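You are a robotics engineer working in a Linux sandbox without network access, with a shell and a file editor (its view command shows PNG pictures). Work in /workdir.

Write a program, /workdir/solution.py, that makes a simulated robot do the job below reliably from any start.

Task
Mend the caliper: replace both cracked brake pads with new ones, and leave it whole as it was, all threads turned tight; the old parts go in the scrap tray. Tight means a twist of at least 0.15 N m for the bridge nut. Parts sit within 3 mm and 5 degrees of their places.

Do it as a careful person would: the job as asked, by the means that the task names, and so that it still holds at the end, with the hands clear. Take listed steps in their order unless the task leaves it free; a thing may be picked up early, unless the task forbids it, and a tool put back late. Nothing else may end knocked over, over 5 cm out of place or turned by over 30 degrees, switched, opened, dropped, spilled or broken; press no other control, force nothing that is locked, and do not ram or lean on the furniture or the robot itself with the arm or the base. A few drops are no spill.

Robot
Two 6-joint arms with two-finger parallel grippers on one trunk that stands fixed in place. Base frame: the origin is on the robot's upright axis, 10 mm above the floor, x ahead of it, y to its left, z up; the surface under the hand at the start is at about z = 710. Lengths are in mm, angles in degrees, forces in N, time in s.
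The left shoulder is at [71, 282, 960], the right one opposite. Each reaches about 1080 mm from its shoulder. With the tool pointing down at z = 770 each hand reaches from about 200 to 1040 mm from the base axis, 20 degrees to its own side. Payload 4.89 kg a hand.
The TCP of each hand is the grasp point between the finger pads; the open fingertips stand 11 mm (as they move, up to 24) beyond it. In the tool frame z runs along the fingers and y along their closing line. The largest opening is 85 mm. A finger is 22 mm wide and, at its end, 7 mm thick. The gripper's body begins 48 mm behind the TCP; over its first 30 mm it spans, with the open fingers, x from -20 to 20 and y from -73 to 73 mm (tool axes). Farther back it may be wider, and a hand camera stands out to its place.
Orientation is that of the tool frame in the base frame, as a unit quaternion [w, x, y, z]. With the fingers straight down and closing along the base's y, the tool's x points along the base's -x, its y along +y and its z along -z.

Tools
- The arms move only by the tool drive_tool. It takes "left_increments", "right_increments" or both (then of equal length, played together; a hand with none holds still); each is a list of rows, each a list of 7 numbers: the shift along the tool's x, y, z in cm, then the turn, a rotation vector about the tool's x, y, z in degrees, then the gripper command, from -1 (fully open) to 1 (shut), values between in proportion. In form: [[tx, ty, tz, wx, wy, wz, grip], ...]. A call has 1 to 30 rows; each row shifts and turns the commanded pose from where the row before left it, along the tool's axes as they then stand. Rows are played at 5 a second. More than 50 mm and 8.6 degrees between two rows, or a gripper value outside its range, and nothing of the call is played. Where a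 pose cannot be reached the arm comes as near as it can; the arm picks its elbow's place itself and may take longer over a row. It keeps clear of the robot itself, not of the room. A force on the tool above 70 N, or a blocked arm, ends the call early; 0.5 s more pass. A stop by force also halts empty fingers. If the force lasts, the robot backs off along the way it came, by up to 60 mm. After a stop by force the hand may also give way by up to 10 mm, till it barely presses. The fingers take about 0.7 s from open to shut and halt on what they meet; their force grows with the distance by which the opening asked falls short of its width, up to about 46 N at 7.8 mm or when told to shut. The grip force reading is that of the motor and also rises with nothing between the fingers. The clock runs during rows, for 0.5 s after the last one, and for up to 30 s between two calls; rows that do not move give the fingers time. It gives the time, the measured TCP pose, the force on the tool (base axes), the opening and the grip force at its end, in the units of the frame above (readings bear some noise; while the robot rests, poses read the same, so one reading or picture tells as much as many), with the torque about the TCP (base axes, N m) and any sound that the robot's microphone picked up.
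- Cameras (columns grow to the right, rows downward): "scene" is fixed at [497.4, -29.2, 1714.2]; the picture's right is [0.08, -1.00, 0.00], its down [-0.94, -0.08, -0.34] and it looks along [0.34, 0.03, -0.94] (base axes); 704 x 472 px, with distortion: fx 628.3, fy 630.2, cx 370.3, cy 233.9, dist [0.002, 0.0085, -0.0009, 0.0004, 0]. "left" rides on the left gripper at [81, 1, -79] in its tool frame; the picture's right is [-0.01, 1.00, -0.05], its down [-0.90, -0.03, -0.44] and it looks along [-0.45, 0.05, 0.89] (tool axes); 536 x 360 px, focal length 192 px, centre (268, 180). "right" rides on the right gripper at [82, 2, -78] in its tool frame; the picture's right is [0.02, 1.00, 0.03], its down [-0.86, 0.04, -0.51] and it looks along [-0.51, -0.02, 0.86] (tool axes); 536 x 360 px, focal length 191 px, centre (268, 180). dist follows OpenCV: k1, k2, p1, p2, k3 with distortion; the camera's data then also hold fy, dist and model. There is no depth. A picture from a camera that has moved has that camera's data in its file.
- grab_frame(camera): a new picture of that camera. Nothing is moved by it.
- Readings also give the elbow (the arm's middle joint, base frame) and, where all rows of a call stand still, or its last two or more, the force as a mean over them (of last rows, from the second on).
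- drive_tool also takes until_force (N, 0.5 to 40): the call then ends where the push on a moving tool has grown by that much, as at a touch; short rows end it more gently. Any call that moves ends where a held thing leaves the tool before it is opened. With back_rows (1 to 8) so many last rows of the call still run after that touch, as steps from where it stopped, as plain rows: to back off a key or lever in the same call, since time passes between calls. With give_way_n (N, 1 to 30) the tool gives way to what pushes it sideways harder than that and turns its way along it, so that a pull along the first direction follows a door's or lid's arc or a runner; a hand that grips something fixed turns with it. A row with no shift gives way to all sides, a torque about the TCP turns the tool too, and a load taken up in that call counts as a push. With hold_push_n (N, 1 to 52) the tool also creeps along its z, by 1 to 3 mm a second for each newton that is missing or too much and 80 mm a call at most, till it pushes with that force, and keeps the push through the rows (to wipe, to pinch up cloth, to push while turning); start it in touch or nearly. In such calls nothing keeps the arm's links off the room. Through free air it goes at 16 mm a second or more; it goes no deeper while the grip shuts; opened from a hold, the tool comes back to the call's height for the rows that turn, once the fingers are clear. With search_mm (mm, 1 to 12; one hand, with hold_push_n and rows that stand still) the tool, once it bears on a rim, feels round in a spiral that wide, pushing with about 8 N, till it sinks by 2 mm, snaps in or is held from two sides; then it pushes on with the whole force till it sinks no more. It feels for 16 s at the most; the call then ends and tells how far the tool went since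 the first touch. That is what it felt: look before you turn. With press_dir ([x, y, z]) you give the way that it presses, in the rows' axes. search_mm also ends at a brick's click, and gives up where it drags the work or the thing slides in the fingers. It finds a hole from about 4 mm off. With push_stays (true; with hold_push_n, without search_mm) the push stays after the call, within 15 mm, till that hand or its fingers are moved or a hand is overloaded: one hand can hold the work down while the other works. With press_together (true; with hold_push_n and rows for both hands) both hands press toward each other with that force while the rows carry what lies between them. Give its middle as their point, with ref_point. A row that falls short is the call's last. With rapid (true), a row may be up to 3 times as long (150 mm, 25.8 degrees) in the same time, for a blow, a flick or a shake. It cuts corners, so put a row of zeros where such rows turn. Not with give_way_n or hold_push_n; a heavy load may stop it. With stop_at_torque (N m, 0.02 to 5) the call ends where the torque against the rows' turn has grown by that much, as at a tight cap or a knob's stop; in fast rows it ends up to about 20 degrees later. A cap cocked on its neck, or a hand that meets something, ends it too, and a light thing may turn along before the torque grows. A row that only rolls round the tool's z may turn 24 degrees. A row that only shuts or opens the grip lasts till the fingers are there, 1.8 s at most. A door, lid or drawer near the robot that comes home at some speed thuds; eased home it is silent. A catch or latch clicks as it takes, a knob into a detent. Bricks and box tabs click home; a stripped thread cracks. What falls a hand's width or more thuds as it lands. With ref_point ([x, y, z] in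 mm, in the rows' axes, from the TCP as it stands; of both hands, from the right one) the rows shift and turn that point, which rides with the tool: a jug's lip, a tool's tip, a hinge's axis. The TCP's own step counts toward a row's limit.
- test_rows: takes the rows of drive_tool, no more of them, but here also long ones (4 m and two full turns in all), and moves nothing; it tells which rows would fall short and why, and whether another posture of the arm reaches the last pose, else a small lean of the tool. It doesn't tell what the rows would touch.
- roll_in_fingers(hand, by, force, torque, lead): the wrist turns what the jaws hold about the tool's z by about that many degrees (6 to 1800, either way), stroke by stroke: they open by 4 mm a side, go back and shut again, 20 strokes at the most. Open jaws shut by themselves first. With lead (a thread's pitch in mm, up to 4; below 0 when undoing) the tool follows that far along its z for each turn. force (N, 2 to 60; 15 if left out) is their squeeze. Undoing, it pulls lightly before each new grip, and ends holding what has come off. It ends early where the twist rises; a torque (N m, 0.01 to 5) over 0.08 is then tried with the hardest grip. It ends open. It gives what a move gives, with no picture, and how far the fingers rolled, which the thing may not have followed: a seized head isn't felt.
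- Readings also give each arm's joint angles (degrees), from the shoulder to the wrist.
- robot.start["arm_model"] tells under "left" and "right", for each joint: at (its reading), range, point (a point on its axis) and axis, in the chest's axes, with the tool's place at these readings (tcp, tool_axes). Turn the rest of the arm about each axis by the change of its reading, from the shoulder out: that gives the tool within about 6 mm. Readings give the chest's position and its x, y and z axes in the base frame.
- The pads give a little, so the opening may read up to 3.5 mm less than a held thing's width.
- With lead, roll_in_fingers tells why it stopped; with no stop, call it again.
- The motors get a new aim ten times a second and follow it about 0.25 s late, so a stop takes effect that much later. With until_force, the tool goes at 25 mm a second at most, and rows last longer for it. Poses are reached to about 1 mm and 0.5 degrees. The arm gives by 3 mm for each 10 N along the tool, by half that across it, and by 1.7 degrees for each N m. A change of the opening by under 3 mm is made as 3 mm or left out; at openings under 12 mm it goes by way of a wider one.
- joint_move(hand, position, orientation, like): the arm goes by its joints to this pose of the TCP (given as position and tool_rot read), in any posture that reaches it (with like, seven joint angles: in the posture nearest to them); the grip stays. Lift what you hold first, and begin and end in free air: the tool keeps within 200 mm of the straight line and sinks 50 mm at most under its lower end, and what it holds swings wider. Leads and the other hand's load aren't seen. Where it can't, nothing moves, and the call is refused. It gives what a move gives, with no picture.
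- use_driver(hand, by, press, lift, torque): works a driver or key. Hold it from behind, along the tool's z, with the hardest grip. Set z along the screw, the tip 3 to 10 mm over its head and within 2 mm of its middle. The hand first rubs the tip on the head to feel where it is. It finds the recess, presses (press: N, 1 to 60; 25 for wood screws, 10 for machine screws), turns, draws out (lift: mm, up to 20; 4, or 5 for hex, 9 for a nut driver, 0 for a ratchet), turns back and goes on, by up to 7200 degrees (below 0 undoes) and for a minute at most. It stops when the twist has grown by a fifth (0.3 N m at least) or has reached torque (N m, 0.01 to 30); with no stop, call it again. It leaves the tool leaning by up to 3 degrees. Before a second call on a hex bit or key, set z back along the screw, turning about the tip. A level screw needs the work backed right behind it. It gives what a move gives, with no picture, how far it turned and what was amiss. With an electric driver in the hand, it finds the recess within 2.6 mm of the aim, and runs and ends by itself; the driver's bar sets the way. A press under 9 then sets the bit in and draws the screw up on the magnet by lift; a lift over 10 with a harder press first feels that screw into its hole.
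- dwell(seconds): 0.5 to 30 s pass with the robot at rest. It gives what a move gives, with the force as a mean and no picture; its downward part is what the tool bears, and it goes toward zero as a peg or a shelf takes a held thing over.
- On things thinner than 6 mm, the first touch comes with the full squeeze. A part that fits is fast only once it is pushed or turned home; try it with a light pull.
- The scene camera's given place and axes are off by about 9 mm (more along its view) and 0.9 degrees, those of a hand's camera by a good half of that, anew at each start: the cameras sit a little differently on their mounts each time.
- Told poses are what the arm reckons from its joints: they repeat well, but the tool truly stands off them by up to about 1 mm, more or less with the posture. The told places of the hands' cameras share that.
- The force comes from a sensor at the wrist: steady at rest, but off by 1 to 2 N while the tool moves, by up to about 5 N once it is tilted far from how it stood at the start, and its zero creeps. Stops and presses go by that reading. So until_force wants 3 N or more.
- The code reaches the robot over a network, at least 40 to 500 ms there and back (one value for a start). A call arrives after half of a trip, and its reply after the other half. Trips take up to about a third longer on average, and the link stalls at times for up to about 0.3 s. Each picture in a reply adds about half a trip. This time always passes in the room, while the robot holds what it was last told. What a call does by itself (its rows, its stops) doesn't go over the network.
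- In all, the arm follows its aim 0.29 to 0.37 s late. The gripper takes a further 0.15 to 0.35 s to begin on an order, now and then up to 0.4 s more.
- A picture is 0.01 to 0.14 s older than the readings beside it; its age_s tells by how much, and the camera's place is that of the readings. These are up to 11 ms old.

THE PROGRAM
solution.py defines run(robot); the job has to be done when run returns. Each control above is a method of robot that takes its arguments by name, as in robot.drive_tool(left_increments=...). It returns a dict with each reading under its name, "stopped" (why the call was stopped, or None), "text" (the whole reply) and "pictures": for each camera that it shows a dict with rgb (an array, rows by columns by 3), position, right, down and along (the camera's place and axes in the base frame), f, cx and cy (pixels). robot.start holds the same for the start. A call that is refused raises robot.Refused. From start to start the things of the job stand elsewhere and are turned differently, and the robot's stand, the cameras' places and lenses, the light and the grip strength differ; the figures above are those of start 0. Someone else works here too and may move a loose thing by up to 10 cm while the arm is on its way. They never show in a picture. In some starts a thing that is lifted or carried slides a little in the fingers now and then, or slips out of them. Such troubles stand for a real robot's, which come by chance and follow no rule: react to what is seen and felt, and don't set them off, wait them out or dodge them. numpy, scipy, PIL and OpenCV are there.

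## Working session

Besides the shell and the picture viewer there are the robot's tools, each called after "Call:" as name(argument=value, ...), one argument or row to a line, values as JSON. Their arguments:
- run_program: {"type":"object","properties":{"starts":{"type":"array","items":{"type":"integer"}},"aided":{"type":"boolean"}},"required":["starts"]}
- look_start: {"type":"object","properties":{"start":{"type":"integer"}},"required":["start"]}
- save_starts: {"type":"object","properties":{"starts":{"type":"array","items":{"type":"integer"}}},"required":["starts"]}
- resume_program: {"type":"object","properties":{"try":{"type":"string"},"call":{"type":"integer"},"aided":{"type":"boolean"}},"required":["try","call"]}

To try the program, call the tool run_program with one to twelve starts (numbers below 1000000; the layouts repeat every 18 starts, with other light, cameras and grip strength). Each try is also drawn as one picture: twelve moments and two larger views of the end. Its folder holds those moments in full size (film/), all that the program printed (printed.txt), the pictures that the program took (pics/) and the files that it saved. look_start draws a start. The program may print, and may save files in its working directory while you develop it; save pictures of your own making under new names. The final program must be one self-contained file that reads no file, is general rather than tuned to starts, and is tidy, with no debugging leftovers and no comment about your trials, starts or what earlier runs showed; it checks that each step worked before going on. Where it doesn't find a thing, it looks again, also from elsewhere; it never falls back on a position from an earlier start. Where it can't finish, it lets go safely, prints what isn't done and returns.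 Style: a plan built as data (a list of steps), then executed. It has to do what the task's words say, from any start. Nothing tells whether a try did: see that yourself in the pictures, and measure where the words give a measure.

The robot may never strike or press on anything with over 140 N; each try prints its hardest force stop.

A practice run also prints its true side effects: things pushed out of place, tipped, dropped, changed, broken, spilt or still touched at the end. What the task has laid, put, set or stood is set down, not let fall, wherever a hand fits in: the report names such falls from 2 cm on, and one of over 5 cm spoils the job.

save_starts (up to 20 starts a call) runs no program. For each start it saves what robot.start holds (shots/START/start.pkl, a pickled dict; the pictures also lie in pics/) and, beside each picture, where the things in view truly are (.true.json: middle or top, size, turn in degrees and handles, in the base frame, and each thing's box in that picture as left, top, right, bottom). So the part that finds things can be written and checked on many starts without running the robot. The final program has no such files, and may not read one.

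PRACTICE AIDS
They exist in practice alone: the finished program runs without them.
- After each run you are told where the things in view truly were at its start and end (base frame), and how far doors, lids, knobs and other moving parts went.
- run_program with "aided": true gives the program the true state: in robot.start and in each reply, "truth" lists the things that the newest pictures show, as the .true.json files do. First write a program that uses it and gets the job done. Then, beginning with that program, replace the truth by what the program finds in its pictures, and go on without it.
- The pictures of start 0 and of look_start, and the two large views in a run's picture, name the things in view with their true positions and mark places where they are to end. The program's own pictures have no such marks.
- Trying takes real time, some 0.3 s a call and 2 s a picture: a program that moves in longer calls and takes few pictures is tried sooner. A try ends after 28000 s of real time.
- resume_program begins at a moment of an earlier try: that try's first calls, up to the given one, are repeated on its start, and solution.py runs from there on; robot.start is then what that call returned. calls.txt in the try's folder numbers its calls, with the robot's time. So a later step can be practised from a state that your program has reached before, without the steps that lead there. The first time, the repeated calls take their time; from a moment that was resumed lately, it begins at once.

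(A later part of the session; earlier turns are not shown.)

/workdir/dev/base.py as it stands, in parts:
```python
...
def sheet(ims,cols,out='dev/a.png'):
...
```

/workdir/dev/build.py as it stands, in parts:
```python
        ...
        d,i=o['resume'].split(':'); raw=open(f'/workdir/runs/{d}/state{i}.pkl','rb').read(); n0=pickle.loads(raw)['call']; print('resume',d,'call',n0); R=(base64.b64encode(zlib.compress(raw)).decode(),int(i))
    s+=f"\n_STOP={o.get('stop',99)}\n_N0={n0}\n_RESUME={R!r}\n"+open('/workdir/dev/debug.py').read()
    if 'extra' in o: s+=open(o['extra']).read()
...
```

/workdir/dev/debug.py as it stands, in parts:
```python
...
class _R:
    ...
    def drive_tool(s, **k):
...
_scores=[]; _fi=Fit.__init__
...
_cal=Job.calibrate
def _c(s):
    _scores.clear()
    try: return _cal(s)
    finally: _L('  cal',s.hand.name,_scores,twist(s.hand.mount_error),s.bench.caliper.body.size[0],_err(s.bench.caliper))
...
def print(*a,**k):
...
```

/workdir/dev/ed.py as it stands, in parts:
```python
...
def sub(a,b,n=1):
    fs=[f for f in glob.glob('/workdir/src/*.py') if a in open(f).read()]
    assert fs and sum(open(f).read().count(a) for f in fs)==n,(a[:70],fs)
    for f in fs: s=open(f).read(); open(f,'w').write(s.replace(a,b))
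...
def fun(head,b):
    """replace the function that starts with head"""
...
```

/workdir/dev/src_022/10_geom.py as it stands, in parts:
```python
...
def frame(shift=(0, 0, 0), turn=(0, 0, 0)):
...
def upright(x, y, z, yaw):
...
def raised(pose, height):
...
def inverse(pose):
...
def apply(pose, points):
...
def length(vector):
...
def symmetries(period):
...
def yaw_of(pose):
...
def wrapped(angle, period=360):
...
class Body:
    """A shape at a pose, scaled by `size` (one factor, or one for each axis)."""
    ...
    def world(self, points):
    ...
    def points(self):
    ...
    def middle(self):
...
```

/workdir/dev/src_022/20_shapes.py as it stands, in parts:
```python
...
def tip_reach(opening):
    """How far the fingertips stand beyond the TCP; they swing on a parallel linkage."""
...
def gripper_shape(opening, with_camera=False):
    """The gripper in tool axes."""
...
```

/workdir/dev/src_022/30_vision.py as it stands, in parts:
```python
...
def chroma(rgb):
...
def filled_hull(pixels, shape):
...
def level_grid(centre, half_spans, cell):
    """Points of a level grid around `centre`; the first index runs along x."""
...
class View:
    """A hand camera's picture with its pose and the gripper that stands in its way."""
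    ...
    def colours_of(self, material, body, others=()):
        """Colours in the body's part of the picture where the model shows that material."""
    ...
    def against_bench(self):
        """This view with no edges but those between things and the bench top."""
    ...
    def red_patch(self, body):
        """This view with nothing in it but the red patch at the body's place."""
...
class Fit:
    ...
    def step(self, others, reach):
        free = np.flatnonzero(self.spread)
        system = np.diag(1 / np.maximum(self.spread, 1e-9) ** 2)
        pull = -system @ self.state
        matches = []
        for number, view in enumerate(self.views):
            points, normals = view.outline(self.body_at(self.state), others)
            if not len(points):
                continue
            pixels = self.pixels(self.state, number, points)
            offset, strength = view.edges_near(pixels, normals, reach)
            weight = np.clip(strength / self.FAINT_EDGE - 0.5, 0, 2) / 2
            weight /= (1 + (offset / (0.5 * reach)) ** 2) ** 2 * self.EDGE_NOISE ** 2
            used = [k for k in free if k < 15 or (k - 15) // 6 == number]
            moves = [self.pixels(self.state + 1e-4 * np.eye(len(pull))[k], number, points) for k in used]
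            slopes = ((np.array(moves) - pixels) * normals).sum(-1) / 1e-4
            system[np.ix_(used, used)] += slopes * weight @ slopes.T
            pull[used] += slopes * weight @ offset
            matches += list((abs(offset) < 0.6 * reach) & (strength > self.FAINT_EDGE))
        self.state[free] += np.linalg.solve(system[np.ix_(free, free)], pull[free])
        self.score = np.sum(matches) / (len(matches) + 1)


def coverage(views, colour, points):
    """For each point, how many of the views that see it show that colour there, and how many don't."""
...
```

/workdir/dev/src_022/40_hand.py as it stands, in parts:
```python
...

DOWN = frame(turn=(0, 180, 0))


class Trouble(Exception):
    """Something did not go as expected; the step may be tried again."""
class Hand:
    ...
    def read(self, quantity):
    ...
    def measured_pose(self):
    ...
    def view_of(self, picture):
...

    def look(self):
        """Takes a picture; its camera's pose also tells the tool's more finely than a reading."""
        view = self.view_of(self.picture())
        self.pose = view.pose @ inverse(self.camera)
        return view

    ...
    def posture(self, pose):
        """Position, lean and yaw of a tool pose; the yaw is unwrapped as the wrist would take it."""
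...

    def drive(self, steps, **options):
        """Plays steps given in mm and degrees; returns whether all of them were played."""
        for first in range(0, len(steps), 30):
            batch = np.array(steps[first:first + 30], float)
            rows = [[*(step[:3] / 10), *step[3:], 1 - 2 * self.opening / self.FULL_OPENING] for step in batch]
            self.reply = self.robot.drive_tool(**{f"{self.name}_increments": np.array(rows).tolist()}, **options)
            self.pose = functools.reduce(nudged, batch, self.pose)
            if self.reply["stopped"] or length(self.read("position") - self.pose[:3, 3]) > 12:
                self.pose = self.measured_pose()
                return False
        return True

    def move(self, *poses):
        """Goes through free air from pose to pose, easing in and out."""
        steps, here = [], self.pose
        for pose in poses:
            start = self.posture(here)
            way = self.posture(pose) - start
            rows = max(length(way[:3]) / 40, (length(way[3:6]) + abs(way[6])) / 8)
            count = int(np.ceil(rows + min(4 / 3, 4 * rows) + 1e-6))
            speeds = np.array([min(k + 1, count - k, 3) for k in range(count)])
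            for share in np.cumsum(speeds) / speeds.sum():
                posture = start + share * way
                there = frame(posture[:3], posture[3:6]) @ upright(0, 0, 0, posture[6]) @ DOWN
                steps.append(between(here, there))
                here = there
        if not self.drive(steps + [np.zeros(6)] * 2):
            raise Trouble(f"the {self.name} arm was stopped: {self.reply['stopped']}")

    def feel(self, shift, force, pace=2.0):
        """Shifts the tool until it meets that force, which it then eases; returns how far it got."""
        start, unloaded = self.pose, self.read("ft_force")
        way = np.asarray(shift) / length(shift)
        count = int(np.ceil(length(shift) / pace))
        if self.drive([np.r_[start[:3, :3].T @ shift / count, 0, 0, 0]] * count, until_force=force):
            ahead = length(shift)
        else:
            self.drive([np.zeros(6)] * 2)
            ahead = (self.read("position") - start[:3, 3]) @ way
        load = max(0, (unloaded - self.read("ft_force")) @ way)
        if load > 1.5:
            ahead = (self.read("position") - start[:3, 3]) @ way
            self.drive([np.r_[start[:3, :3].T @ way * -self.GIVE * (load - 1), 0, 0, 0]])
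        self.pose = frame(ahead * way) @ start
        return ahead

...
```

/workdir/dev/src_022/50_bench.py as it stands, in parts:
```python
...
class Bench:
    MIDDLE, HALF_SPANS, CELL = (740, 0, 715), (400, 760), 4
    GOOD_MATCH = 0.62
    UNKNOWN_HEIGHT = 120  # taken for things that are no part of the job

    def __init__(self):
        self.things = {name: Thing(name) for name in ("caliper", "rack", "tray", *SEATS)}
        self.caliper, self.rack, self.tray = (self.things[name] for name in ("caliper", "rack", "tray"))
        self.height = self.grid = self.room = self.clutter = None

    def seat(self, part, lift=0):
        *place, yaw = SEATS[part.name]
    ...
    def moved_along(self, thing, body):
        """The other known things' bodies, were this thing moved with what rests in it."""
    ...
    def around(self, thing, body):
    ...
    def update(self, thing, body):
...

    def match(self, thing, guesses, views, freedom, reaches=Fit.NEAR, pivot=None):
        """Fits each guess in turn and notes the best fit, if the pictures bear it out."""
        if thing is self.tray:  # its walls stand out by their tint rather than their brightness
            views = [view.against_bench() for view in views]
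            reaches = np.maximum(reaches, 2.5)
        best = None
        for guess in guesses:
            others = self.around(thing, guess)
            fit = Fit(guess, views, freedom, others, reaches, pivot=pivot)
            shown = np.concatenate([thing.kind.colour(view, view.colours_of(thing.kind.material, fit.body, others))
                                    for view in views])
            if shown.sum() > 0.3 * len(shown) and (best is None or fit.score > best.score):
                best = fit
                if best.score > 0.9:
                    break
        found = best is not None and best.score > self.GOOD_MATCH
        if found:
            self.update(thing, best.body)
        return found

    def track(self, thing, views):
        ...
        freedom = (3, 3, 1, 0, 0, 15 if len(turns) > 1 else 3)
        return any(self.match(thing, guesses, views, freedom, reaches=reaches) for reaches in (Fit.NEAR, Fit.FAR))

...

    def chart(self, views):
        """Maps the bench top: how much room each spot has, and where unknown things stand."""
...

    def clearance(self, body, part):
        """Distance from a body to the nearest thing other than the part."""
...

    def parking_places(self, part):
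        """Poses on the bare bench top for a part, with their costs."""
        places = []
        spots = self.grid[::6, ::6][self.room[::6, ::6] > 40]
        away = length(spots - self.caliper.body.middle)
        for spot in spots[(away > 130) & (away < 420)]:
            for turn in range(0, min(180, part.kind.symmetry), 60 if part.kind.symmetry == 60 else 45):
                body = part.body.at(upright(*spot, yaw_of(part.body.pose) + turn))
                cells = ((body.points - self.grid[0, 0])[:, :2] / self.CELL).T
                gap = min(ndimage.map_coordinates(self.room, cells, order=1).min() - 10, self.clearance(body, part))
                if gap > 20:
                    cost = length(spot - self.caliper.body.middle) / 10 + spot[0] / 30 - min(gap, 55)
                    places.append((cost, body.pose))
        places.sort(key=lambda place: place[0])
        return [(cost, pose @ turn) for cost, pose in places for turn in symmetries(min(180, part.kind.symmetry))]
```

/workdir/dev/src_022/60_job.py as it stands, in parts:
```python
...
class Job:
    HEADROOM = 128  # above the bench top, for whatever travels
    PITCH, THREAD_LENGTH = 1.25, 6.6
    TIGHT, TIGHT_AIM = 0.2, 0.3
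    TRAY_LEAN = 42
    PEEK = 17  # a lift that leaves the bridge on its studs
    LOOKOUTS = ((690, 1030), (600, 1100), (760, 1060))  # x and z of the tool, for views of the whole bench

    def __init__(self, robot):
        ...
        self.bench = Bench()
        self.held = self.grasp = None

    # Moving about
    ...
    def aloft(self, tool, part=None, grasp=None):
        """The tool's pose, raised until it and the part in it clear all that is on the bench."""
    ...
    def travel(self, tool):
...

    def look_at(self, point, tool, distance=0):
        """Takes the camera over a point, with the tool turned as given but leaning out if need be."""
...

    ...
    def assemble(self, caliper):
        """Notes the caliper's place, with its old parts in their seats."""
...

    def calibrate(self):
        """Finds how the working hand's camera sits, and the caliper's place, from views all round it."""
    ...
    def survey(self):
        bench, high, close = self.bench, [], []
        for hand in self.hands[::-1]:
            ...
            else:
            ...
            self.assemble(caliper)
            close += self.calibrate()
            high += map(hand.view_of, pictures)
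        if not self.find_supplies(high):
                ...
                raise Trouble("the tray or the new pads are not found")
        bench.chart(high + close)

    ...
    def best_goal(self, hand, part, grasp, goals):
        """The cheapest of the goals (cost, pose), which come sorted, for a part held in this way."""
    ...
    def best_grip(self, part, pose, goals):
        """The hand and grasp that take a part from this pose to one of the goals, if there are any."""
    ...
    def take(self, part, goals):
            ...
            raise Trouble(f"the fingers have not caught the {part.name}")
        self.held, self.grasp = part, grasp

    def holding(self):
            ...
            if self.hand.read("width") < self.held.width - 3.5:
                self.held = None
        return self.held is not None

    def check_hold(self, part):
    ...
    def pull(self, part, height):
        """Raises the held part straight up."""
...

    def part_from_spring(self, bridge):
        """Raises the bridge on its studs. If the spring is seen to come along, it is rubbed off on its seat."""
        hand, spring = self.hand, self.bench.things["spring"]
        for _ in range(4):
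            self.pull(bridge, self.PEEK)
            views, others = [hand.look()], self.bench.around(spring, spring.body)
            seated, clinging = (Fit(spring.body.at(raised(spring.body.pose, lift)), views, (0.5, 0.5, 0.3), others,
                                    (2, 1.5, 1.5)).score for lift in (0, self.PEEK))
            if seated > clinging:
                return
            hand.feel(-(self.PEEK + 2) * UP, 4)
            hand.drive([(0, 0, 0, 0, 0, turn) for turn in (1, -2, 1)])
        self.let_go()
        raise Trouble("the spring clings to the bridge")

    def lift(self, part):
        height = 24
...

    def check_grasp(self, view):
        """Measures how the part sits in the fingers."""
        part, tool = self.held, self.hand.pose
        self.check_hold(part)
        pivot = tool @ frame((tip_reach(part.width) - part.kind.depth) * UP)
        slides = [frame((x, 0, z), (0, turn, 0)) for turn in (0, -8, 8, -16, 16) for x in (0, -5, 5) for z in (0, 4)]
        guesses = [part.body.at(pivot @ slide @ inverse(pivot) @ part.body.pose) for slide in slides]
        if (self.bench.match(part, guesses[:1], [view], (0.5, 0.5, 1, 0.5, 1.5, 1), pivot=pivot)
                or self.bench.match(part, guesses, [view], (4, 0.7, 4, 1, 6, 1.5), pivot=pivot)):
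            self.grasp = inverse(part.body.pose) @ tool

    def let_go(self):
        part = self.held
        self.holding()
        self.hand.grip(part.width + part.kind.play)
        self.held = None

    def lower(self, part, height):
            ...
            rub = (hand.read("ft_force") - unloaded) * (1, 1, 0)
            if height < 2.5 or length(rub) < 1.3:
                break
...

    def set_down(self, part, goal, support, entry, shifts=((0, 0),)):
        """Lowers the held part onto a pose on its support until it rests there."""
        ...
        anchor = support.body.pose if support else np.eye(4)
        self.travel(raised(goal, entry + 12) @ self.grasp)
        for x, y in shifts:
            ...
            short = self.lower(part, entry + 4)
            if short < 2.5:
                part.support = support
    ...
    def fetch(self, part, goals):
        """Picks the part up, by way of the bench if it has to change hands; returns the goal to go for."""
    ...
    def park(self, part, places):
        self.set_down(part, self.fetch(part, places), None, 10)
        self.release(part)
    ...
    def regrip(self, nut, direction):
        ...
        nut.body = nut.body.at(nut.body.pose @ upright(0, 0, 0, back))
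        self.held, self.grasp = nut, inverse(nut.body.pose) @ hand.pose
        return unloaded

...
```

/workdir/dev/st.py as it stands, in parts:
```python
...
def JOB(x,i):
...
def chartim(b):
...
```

```bash
cd /workdir && cat > /tmp/e1.py <<'EOF'
exec(open('/workdir/dev/ed.py').read())
# hand
fun('def drive(self, steps, **options):','''
    def drive(self, steps, **options):
        """Plays steps given in mm and degrees; returns whether all of them were played."""
        grip = 1 - 2 * min(self.opening / self.FULL_OPENING, 1)
        for first in range(0, len(steps), 30):
            batch = np.array(steps[first:first + 30], float)
            rows = np.column_stack([batch[:, :3] / 10, batch[:, 3:], np.full(len(batch), grip)])
            try:
                self.reply = self.robot.drive_tool(**{f"{self.name}_increments": rows.tolist()}, **options)
            except self.robot.Refused as refusal:
                raise Trouble(f"a move was refused: {refusal}") from refusal
            self.pose = functools.reduce(nudged, batch, self.pose)
            if self.reply["stopped"] or length(self.read("position") - self.pose[:3, 3]) > 12:
                self.pose = self.measured_pose()
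                return False
        return True
''')
fun('def move(self, *poses):','''
    def route(self, here, there, pace=40):
        """The poses that lead from here to there, at most `pace` apart, easing in and out."""
        start = self.posture(here)
        way = self.posture(there) - start
        rows = max(length(way[:3]) / pace, (length(way[3:6]) + abs(way[6])) / 8)
        count = int(np.ceil(rows + min(2, 3 * rows) + 1e-6))
        speeds = np.array([min(k + 1, count - k, 3) for k in range(count)])
        postures = start + np.outer(np.cumsum(speeds) / speeds.sum(), way)
        return [frame(posture[:3], posture[3:6]) @ upright(0, 0, 0, posture[6]) @ DOWN for posture in postures]

    def follow(self, poses):
        if not self.drive([*map(between, [self.pose, *poses], poses)] + [STILL] * 2):
            raise Trouble(f"the {self.name} arm was stopped: {self.reply['stopped']}")

    def move(self, *poses):
        """Goes through free air from pose to pose."""
        self.follow(sum(map(self.route, [self.pose, *poses], poses), []))
''')
sub('DOWN = frame(turn=(0, 180, 0))\n','DOWN = frame(turn=(0, 180, 0))\nSTILL = np.zeros(6)\n')
import glob
for f in glob.glob('/workdir/src/*.py'):
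    s=open(f).read(); open(f,'w').write(s.replace('[np.zeros(6)]','[STILL]'))
sub('count = int(np.ceil(length(shift) / pace))','count = min(30, int(np.ceil(length(shift) / pace)))')
# vision
sub('self.score = np.sum(matches) / (len(matches) + 1)','self.score = np.sum(matches) / max(len(matches), 25)')
# bench
fun('def match(self, thing, guesses','''
    def match(self, thing, guesses, views, freedom, reaches=Fit.NEAR, pivot=None, least=FAIR_MATCH):
        """Fits each guess in turn and notes the best fit. Returns its score, or 0 if none scores enough."""
        if thing is self.tray:  # its walls stand out by their tint rather than their brightness
            views = [view.against_bench() for view in views]
            reaches = np.maximum(reaches, 2.5)
        best = None
        for guess in guesses:
            others = self.around(thing, guess)
            fit = Fit(guess, views, freedom, others, reaches, pivot=pivot)
            shown = np.concatenate([thing.kind.colour(view, view.colours_of(thing.kind.material, fit.body, others))
                                    for view in views])
            if fit.score > (best.score + 0.01 if best else least) and shown.sum() > 0.3 * len(shown):
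                best = fit
                if best.score > self.SURE_MATCH:
                    break
        if not best:
            return 0
        self.update(thing, best.body)
        return best.score
''')
sub('    GOOD_MATCH = 0.62\n','    FAIR_MATCH, GOOD_MATCH, SURE_MATCH = 0.62, 0.72, 0.9\n')
sub('''        return any(self.match(thing, guesses, views, freedom, reaches=reaches) for reaches in (Fit.NEAR, Fit.FAR))''',
'''        return any(self.match(thing, guesses, views, freedom, reaches=reaches, least=self.GOOD_MATCH)
                   for reaches in (Fit.NEAR, Fit.FAR))''')
sub('self.height = self.grid = self.room = self.clutter = None','self.height = self.grid = self.room = self.unknown = self.clutter = None')
fun('def chart(self, views):','''
    def cells(self, points):
        return np.clip((points - self.grid[0, 0])[:, :2] / self.CELL, 0, np.array(self.grid.shape[:2]) - 1)

    def footprint(self, points):
        return filled_hull(self.cells(points)[:, ::-1], self.grid.shape[:2])

    def under(self, chart, points):
        return chart[tuple(self.cells(points).round().astype(int).T)]

    def chart(self, views):
        """Maps the bench top: how much room each spot has, and where unknown things stand."""
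        self.height = self.caliper.body.pose[2, 3]
        self.grid = level_grid((*self.MIDDLE[:2], self.height), self.HALF_SPANS, self.CELL)
        seen_bare = ndimage.binary_opening(coverage(views, View.is_thing, self.grid)[1], iterations=2)
        patches = ndimage.label(seen_bare)[0]
        bare = patches == np.bincount(patches.ravel(), minlength=2)[1:].argmax() + 1
        for thing in (self.caliper, self.rack, self.tray):
            bare |= ndimage.binary_dilation(self.footprint(thing.body.points), iterations=2)
        bare = ndimage.binary_closing(bare, iterations=3)
        self.room = ndimage.distance_transform_edt(bare) * self.CELL
        self.unknown = ndimage.binary_erosion(self.footprint(self.grid[bare]), iterations=8) & ~bare
        rims = self.grid[self.unknown & ndimage.binary_dilation(bare)]
        self.clutter = np.vstack([rims + z * UP for z in range(0, self.UNKNOWN_HEIGHT + 1, 20)])

    def relief(self, part):
        """A chart of how high everything but the part stands."""
        heights = self.height + self.unknown * float(self.UNKNOWN_HEIGHT)
        for body in self.moved_along(part, part.body).values():
            for corners in map(body.world, body.shape.corners):
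                heights = np.maximum(heights, self.footprint(corners) * corners[:, 2].max())
        return heights
''')
fun('def parking_places(self, part):','''
    def parking_places(self, part):
        """Poses on the bare bench top for a part, with their costs: near it, and with room around."""
        places = []
        spots = self.grid[::5, ::5][self.room[::5, ::5] > 40]
        away = length(spots - self.caliper.body.middle)
        for spot in spots[(away > 120) & (away < 420)]:
            for turn in range(0, min(180, part.kind.symmetry), 60 if part.kind.symmetry == 60 else 45):
                body = part.body.at(upright(*spot, yaw_of(part.body.pose) + turn))
                room = self.under(self.room, body.wire).min()
                gap = min(room - 10, self.clearance(body, part)) if room > 30 else 0
                if gap > 20:
                    way = length((spot - part.body.middle)[:2]) + abs(wrapped(turn, 180)) / 3
                    places.append((way / 5 + spot[0] / 30 - min(gap, 50) - min(room, 90) / 4, body.pose))
        places.sort(key=lambda place: place[0])
        return [(cost, pose @ turn) for cost, pose in places for turn in symmetries(min(180, part.kind.symmetry))]
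''')
# job
sub('        self.held = self.grasp = None\n','''        self.held = None
        self.grasp = self.first_grasp = None  # the tool's pose in the held part's axes: as last seen, as taken
''')
sub('''    def look_at(self, point''','''    def carry(self, tool):
        """Takes the held part there slowly and low over the bench, so that a slip does little harm."""
        hand, part, bench = self.hand, self.held, self.bench
        relief = ndimage.maximum_filter(bench.relief(part), 7) + self.CARRY_HEIGHT
        load = np.vstack([gripper_shape(round(part.width), True).wire, part.body.at(inverse(self.grasp)).wire])
        route = [hand.pose, *hand.route(hand.pose, tool, self.CARRY_PACE)]
        needs = np.array([pose[2, 3] + np.max(bench.under(relief, apply(pose, load)) - apply(pose, load)[:, 2])
                          for pose in route])
        rows = np.arange(len(route))
        heights = (needs - self.CARRY_PACE * abs(rows - rows[:, None])).max(1)
        heights = np.maximum(heights, hand.pose[2, 3] - self.CARRY_PACE * rows)
        route = [raised(pose, height - pose[2, 3]) for pose, height in zip(route, heights)]
        hand.follow(hand.route(hand.pose, route[0], self.CARRY_PACE) + route[1:]
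                    + hand.route(route[-1], tool, self.CARRY_PACE))

    def look_at(self, point''')
sub("    HEADROOM = 128  # above the bench top, for whatever travels\n","    HEADROOM = 128  # above the bench top, for a hand that travels\n    CARRY_HEIGHT, CARRY_PACE = 12, 15\n")
sub('        self.travel(raised(goal, entry + 12) @ self.grasp)','        self.carry(raised(goal, entry + self.CARRY_HEIGHT) @ self.grasp)')
sub('self.set_down(part, self.fetch(part, places), None, 10)','self.set_down(part, self.fetch(part, places), None, 2)')
fun('def calibrate(self):','''
    def feel_height(self):
        """How much higher the bridge is to the touch than it looks."""
        hand, bridge = self.hand, self.bench.things["bridge"].body
        tool = frame((*bridge.middle[:2], bridge.points[:, 2].max() + tip_reach(0) + 8)) @ DOWN
        if not hand.reaches(self.aloft(tool)):
            return 0
        hand.opening = 0
        self.travel(tool)
        return 8 - hand.feel(-13 * UP, 4, pace=1)

    def calibrate(self, pictures):
        """Finds how the working hand's camera sits, and the caliper's place, from views all round it."""
        hand, bench = self.hand, self.bench
        for yaw, lean, distance in ((-90, 0, 160), (0, -12, 210), (0, 22, 160), (90, 0, 160), (150, 0, 160)):
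            turn = upright(0, 0, 0, yaw_of(bench.caliper.body.pose) + 90 - hand.side * yaw)
            self.look_at(bench.caliper.body.world(70 * UP), turn @ DOWN @ frame(turn=(0, lean, 0)), distance)
            pictures = [*pictures, hand.last_picture]
        for shape, reaches in ((HOUSING, (25, 15, 8, 4)), (CALIPER, Fit.NEAR), (CALIPER, Fit.NEAR)):
            views = [hand.view_of(picture) for picture in pictures]
            body = Body(shape, bench.caliper.body.pose, bench.caliper.body.size)
            fit = Fit(body, [view.red_patch(body) if shape is HOUSING else view for view in views],
                      (9, 9, 9, 0, 0, 3, 0.03), bench.around(bench.caliper, body), reaches, (4, 4, 4, 1, 1, 1))
            hand.remount(fit.mount)
            self.assemble(Body(CALIPER, fit.body.pose, fit.body.size))
        if fit.score < 0.75:
            raise Trouble("the caliper is not seen clearly")

        rise = self.feel_height()
        hand.remount(inverse(hand.camera) @ raised(hand.camera, -rise))
        self.assemble(fit.body.at(raised(fit.body.pose, rise)))
        in_tool = [View(picture, hand.camera, [], None) for picture in pictures]
        fingers = Fit(Body(OPEN_FINGERS, np.eye(4)), in_tool, (1, 1, 0.3))
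        if fingers.score > 0.8:
            hand.camera = frame(fingers.body.pose[:3, 3] * (-1, -1, 0)) @ hand.camera

        views, caliper = [hand.view_of(picture) for picture in pictures], bench.caliper.body
        hand.palette = [np.median(chroma(np.vstack([view.colours_of(material, caliper) for view in views])), 0)
                        for material in ("plate", "background")]
        bench.height = caliper.pose[2, 3]
        return views
''')
sub('''    def look(self):''','''    def remount(self, correction):
        """Corrects the camera's pose, in its own axes."""
        self.mount_error, self.camera = self.mount_error @ correction, self.camera @ correction

    def look(self):''')
sub('''            close += self.calibrate()
''','''            views += self.calibrate(pictures)
''')
sub('bench, high, close = self.bench, [], []','bench, high, views = self.bench, [], []')
sub('bench.chart(high + close)','bench.chart(views)')
sub('''        self.held, self.grasp = part, grasp
''','''        self.held, self.grasp, self.first_grasp = part, grasp, grasp
''')
sub('''        self.held, self.grasp = nut, inverse(nut.body.pose) @ hand.pose
''','''        self.held = nut
        self.grasp = self.first_grasp = inverse(nut.body.pose) @ hand.pose
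''')
fun('def check_grasp(self, view):','''
    def check_grasp(self, view):
        """Measures how the part sits in the fingers."""
        part, tool, bench = self.held, self.hand.pose, self.bench
        self.grasp = self.first_grasp
        self.check_hold(part)
        pivot = tool @ frame((tip_reach(part.width) - part.kind.depth) * UP)
        slides = [frame((x, 0, z), (0, turn, 0)) for turn in (0, -8, 8, -16, 16) for x in (0, -5, 5) for z in (0, 4)]
        guesses = [part.body.at(pivot @ slide @ inverse(pivot) @ part.body.pose) for slide in slides]
        score = bench.match(part, guesses[:1], [view], (0.5, 0.5, 0.5, 0.5, 1.5, 1), pivot=pivot)
        slid = score < bench.SURE_MATCH and bench.match(part, guesses, [view], (3, 0.7, 3, 1, 6, 1.5), pivot=pivot,
                                                        least=max(score + 0.06, bench.GOOD_MATCH))
        self.grasp = inverse(part.body.pose) @ tool
        if slid:
            self.first_grasp = self.grasp
''')
fun('def part_from_spring(self, bridge):','''
    def part_from_spring(self, bridge):
        """Raises the bridge on its studs. If the spring is seen to come along, it is rubbed off on them."""
        hand, spring = self.hand, self.bench.things["spring"]
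        self.pull(bridge, self.PEEK)
        clinging = spring.body.at(raised(spring.body.pose, self.PEEK))
        others = self.bench.around(spring, clinging)
        for x, y in [(2.2, 0), (0, 2.2), (-2.2, 0), (0, -2.2)] * 5:
            if Fit(clinging, [hand.look()], (0.5, 0.5, 0.3), others, (2, 1.5, 1.5)).score < Bench.FAIR_MATCH:
                return
            hand.drive([(*shift, 0, 0, 0) for shift in (8 * UP, (x, y, 0), -4 * UP, -4 * UP, (-x, -y, 0), 0 * UP)])
            self.check_hold(bridge)
        hand.feel(-(self.PEEK + 2) * UP, 4)
        self.let_go()
        raise Trouble("the spring clings to the bridge")
''')
sub('if height < 2.5 or length(rub) < 1.3:','if height < self.NEARLY_DOWN or length(rub) < 1.3:')
sub('if short < 2.5:','if short < self.NEARLY_DOWN:')
sub("    PEEK = 17 ","    NEARLY_DOWN = 4.5\n    PEEK = 17 ")
EOF
python /tmp/e1.py
python - <<'EOF'
s=open('/workdir/dev/debug.py').read()
s=s.replace("def _c(s):\n    _scores.clear()\n    try: return _cal(s)","def _c(s,*a):\n    _scores.clear()\n    try: return _cal(s,*a)")
open('/workdir/dev/debug.py','w').write(s)
EOF
grep -h cling runs/022*/log.txt | tr '\n' ' '
cat > dev/t2.py <<'EOF'
exec(open('/workdir/dev/st.py').read())
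ims=[]
for s in (0,2,3,5,6,7,11,13):
    job=JOB(f'022/{s}',1); b=job.bench; b.unknown=np.zeros(b.room.shape,bool); out=[]
    for n in ('left nut','right nut','bridge','spring'):
        p=b.things[n]; t=time.time(); pl=b.parking_places(p); t1=time.time(); h,g=job.best_grip(p,p.body.pose,pl); goal=job.best_goal(h,p,g,pl)[1]
        out.append(f"{h.name[0]} {length((goal-p.body.pose)[:2,3]):.0f} room {b.under(b.room,p.body.at(goal).wire).min():.0f} {t1-t:.1f}/{time.time()-t1:.1f}s"); p.body=p.body.at(goal); p.support=None; job.hand=h
    print(s,out); ims.append(chartim(b))
sheet(ims,4,'/workdir/dev/a.png')
EOF
python dev/t2.py
```

```text
  cling [0.94, 0.47]   cling [0.78, 0.36]   cling [0.99, 0.3]   cling [0.89, 0.33]   cling [0.89, 0.48]   cling [0.95, 0.35]   cling [0.95, 0.48]   cling [0.71, 0.79, 0.66, 0.94, 0.65, 0.78, 0.75, 0.83] >>   the spring clings to the bridge [#194 t451]   cling [0.86, 0.83] 0 ['l 120 room 128 0.3/0.2s', 'r 152 room 80 0.3/0.3s', 'l 153 room 64 1.0/0.1s', 'l 305 room 108 1.1/0.1s']
2 ['l 141 room 96 0.3/0.2s', 'r 100 room 93 0.3/0.1s', 'r 127 room 64 1.0/0.3s', 'l 257 room 192 1.2/0.1s']
3 ['l 108 room 234 0.3/0.3s', 'l 100 room 116 0.3/0.3s', 'l 152 room 100 1.1/0.6s', 'l 137 room 52 1.3/0.1s']
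5 ['r 110 room 179 0.3/0.1s', 'r 103 room 156 0.3/0.1s', 'r 144 room 71 1.1/0.2s', 'r 311 room 88 1.3/0.0s']
6 ['l 123 room 176 0.3/0.1s', 'l 116 room 130 0.3/0.1s', 'l 165 room 94 1.0/0.2s', 'l 161 room 51 1.2/0.0s']
7 ['l 111 room 188 0.3/0.1s', 'l 105 room 88 0.3/0.1s', 'l 153 room 68 0.9/0.1s', 'l 258 room 128 1.1/0.0s']
11 ['l 107 room 153 0.2/0.3s', 'r 106 room 86 0.2/0.2s', 'r 147 room 64 0.8/0.2s', 'l 240 room 112 0.9/0.0s']
13 ['l 114 room 144 0.3/0.1s', 'l 102 room 169 0.3/0.1s', 'l 157 room 71 0.9/0.3s', 'l 307 room 84 1.0/0.0s']
```

View /workdir/dev/a.png

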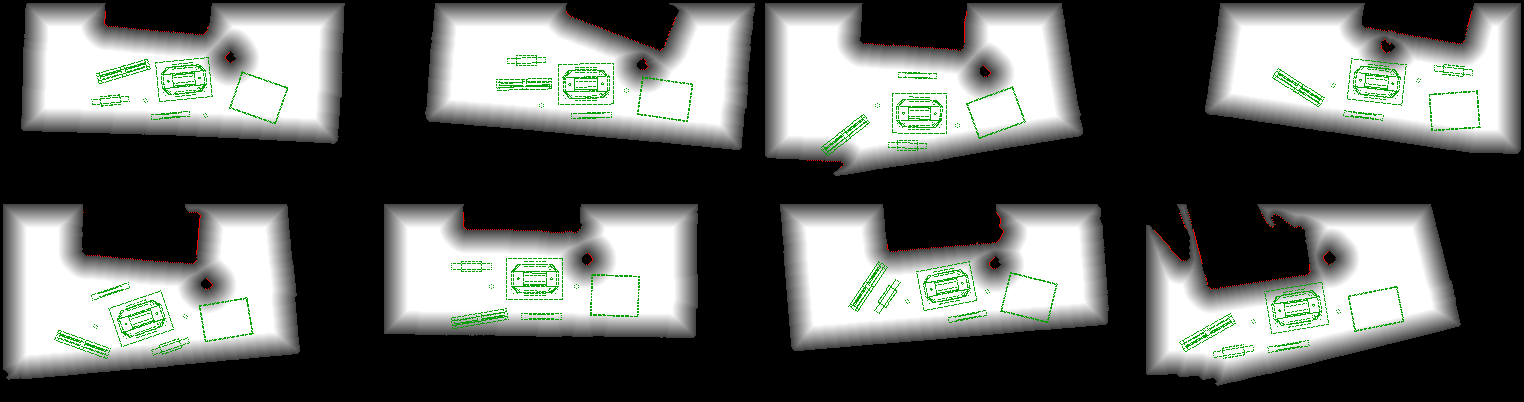

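```bash
cd /workdir && python dev/build.py dbg
```

```text
(no output)
```

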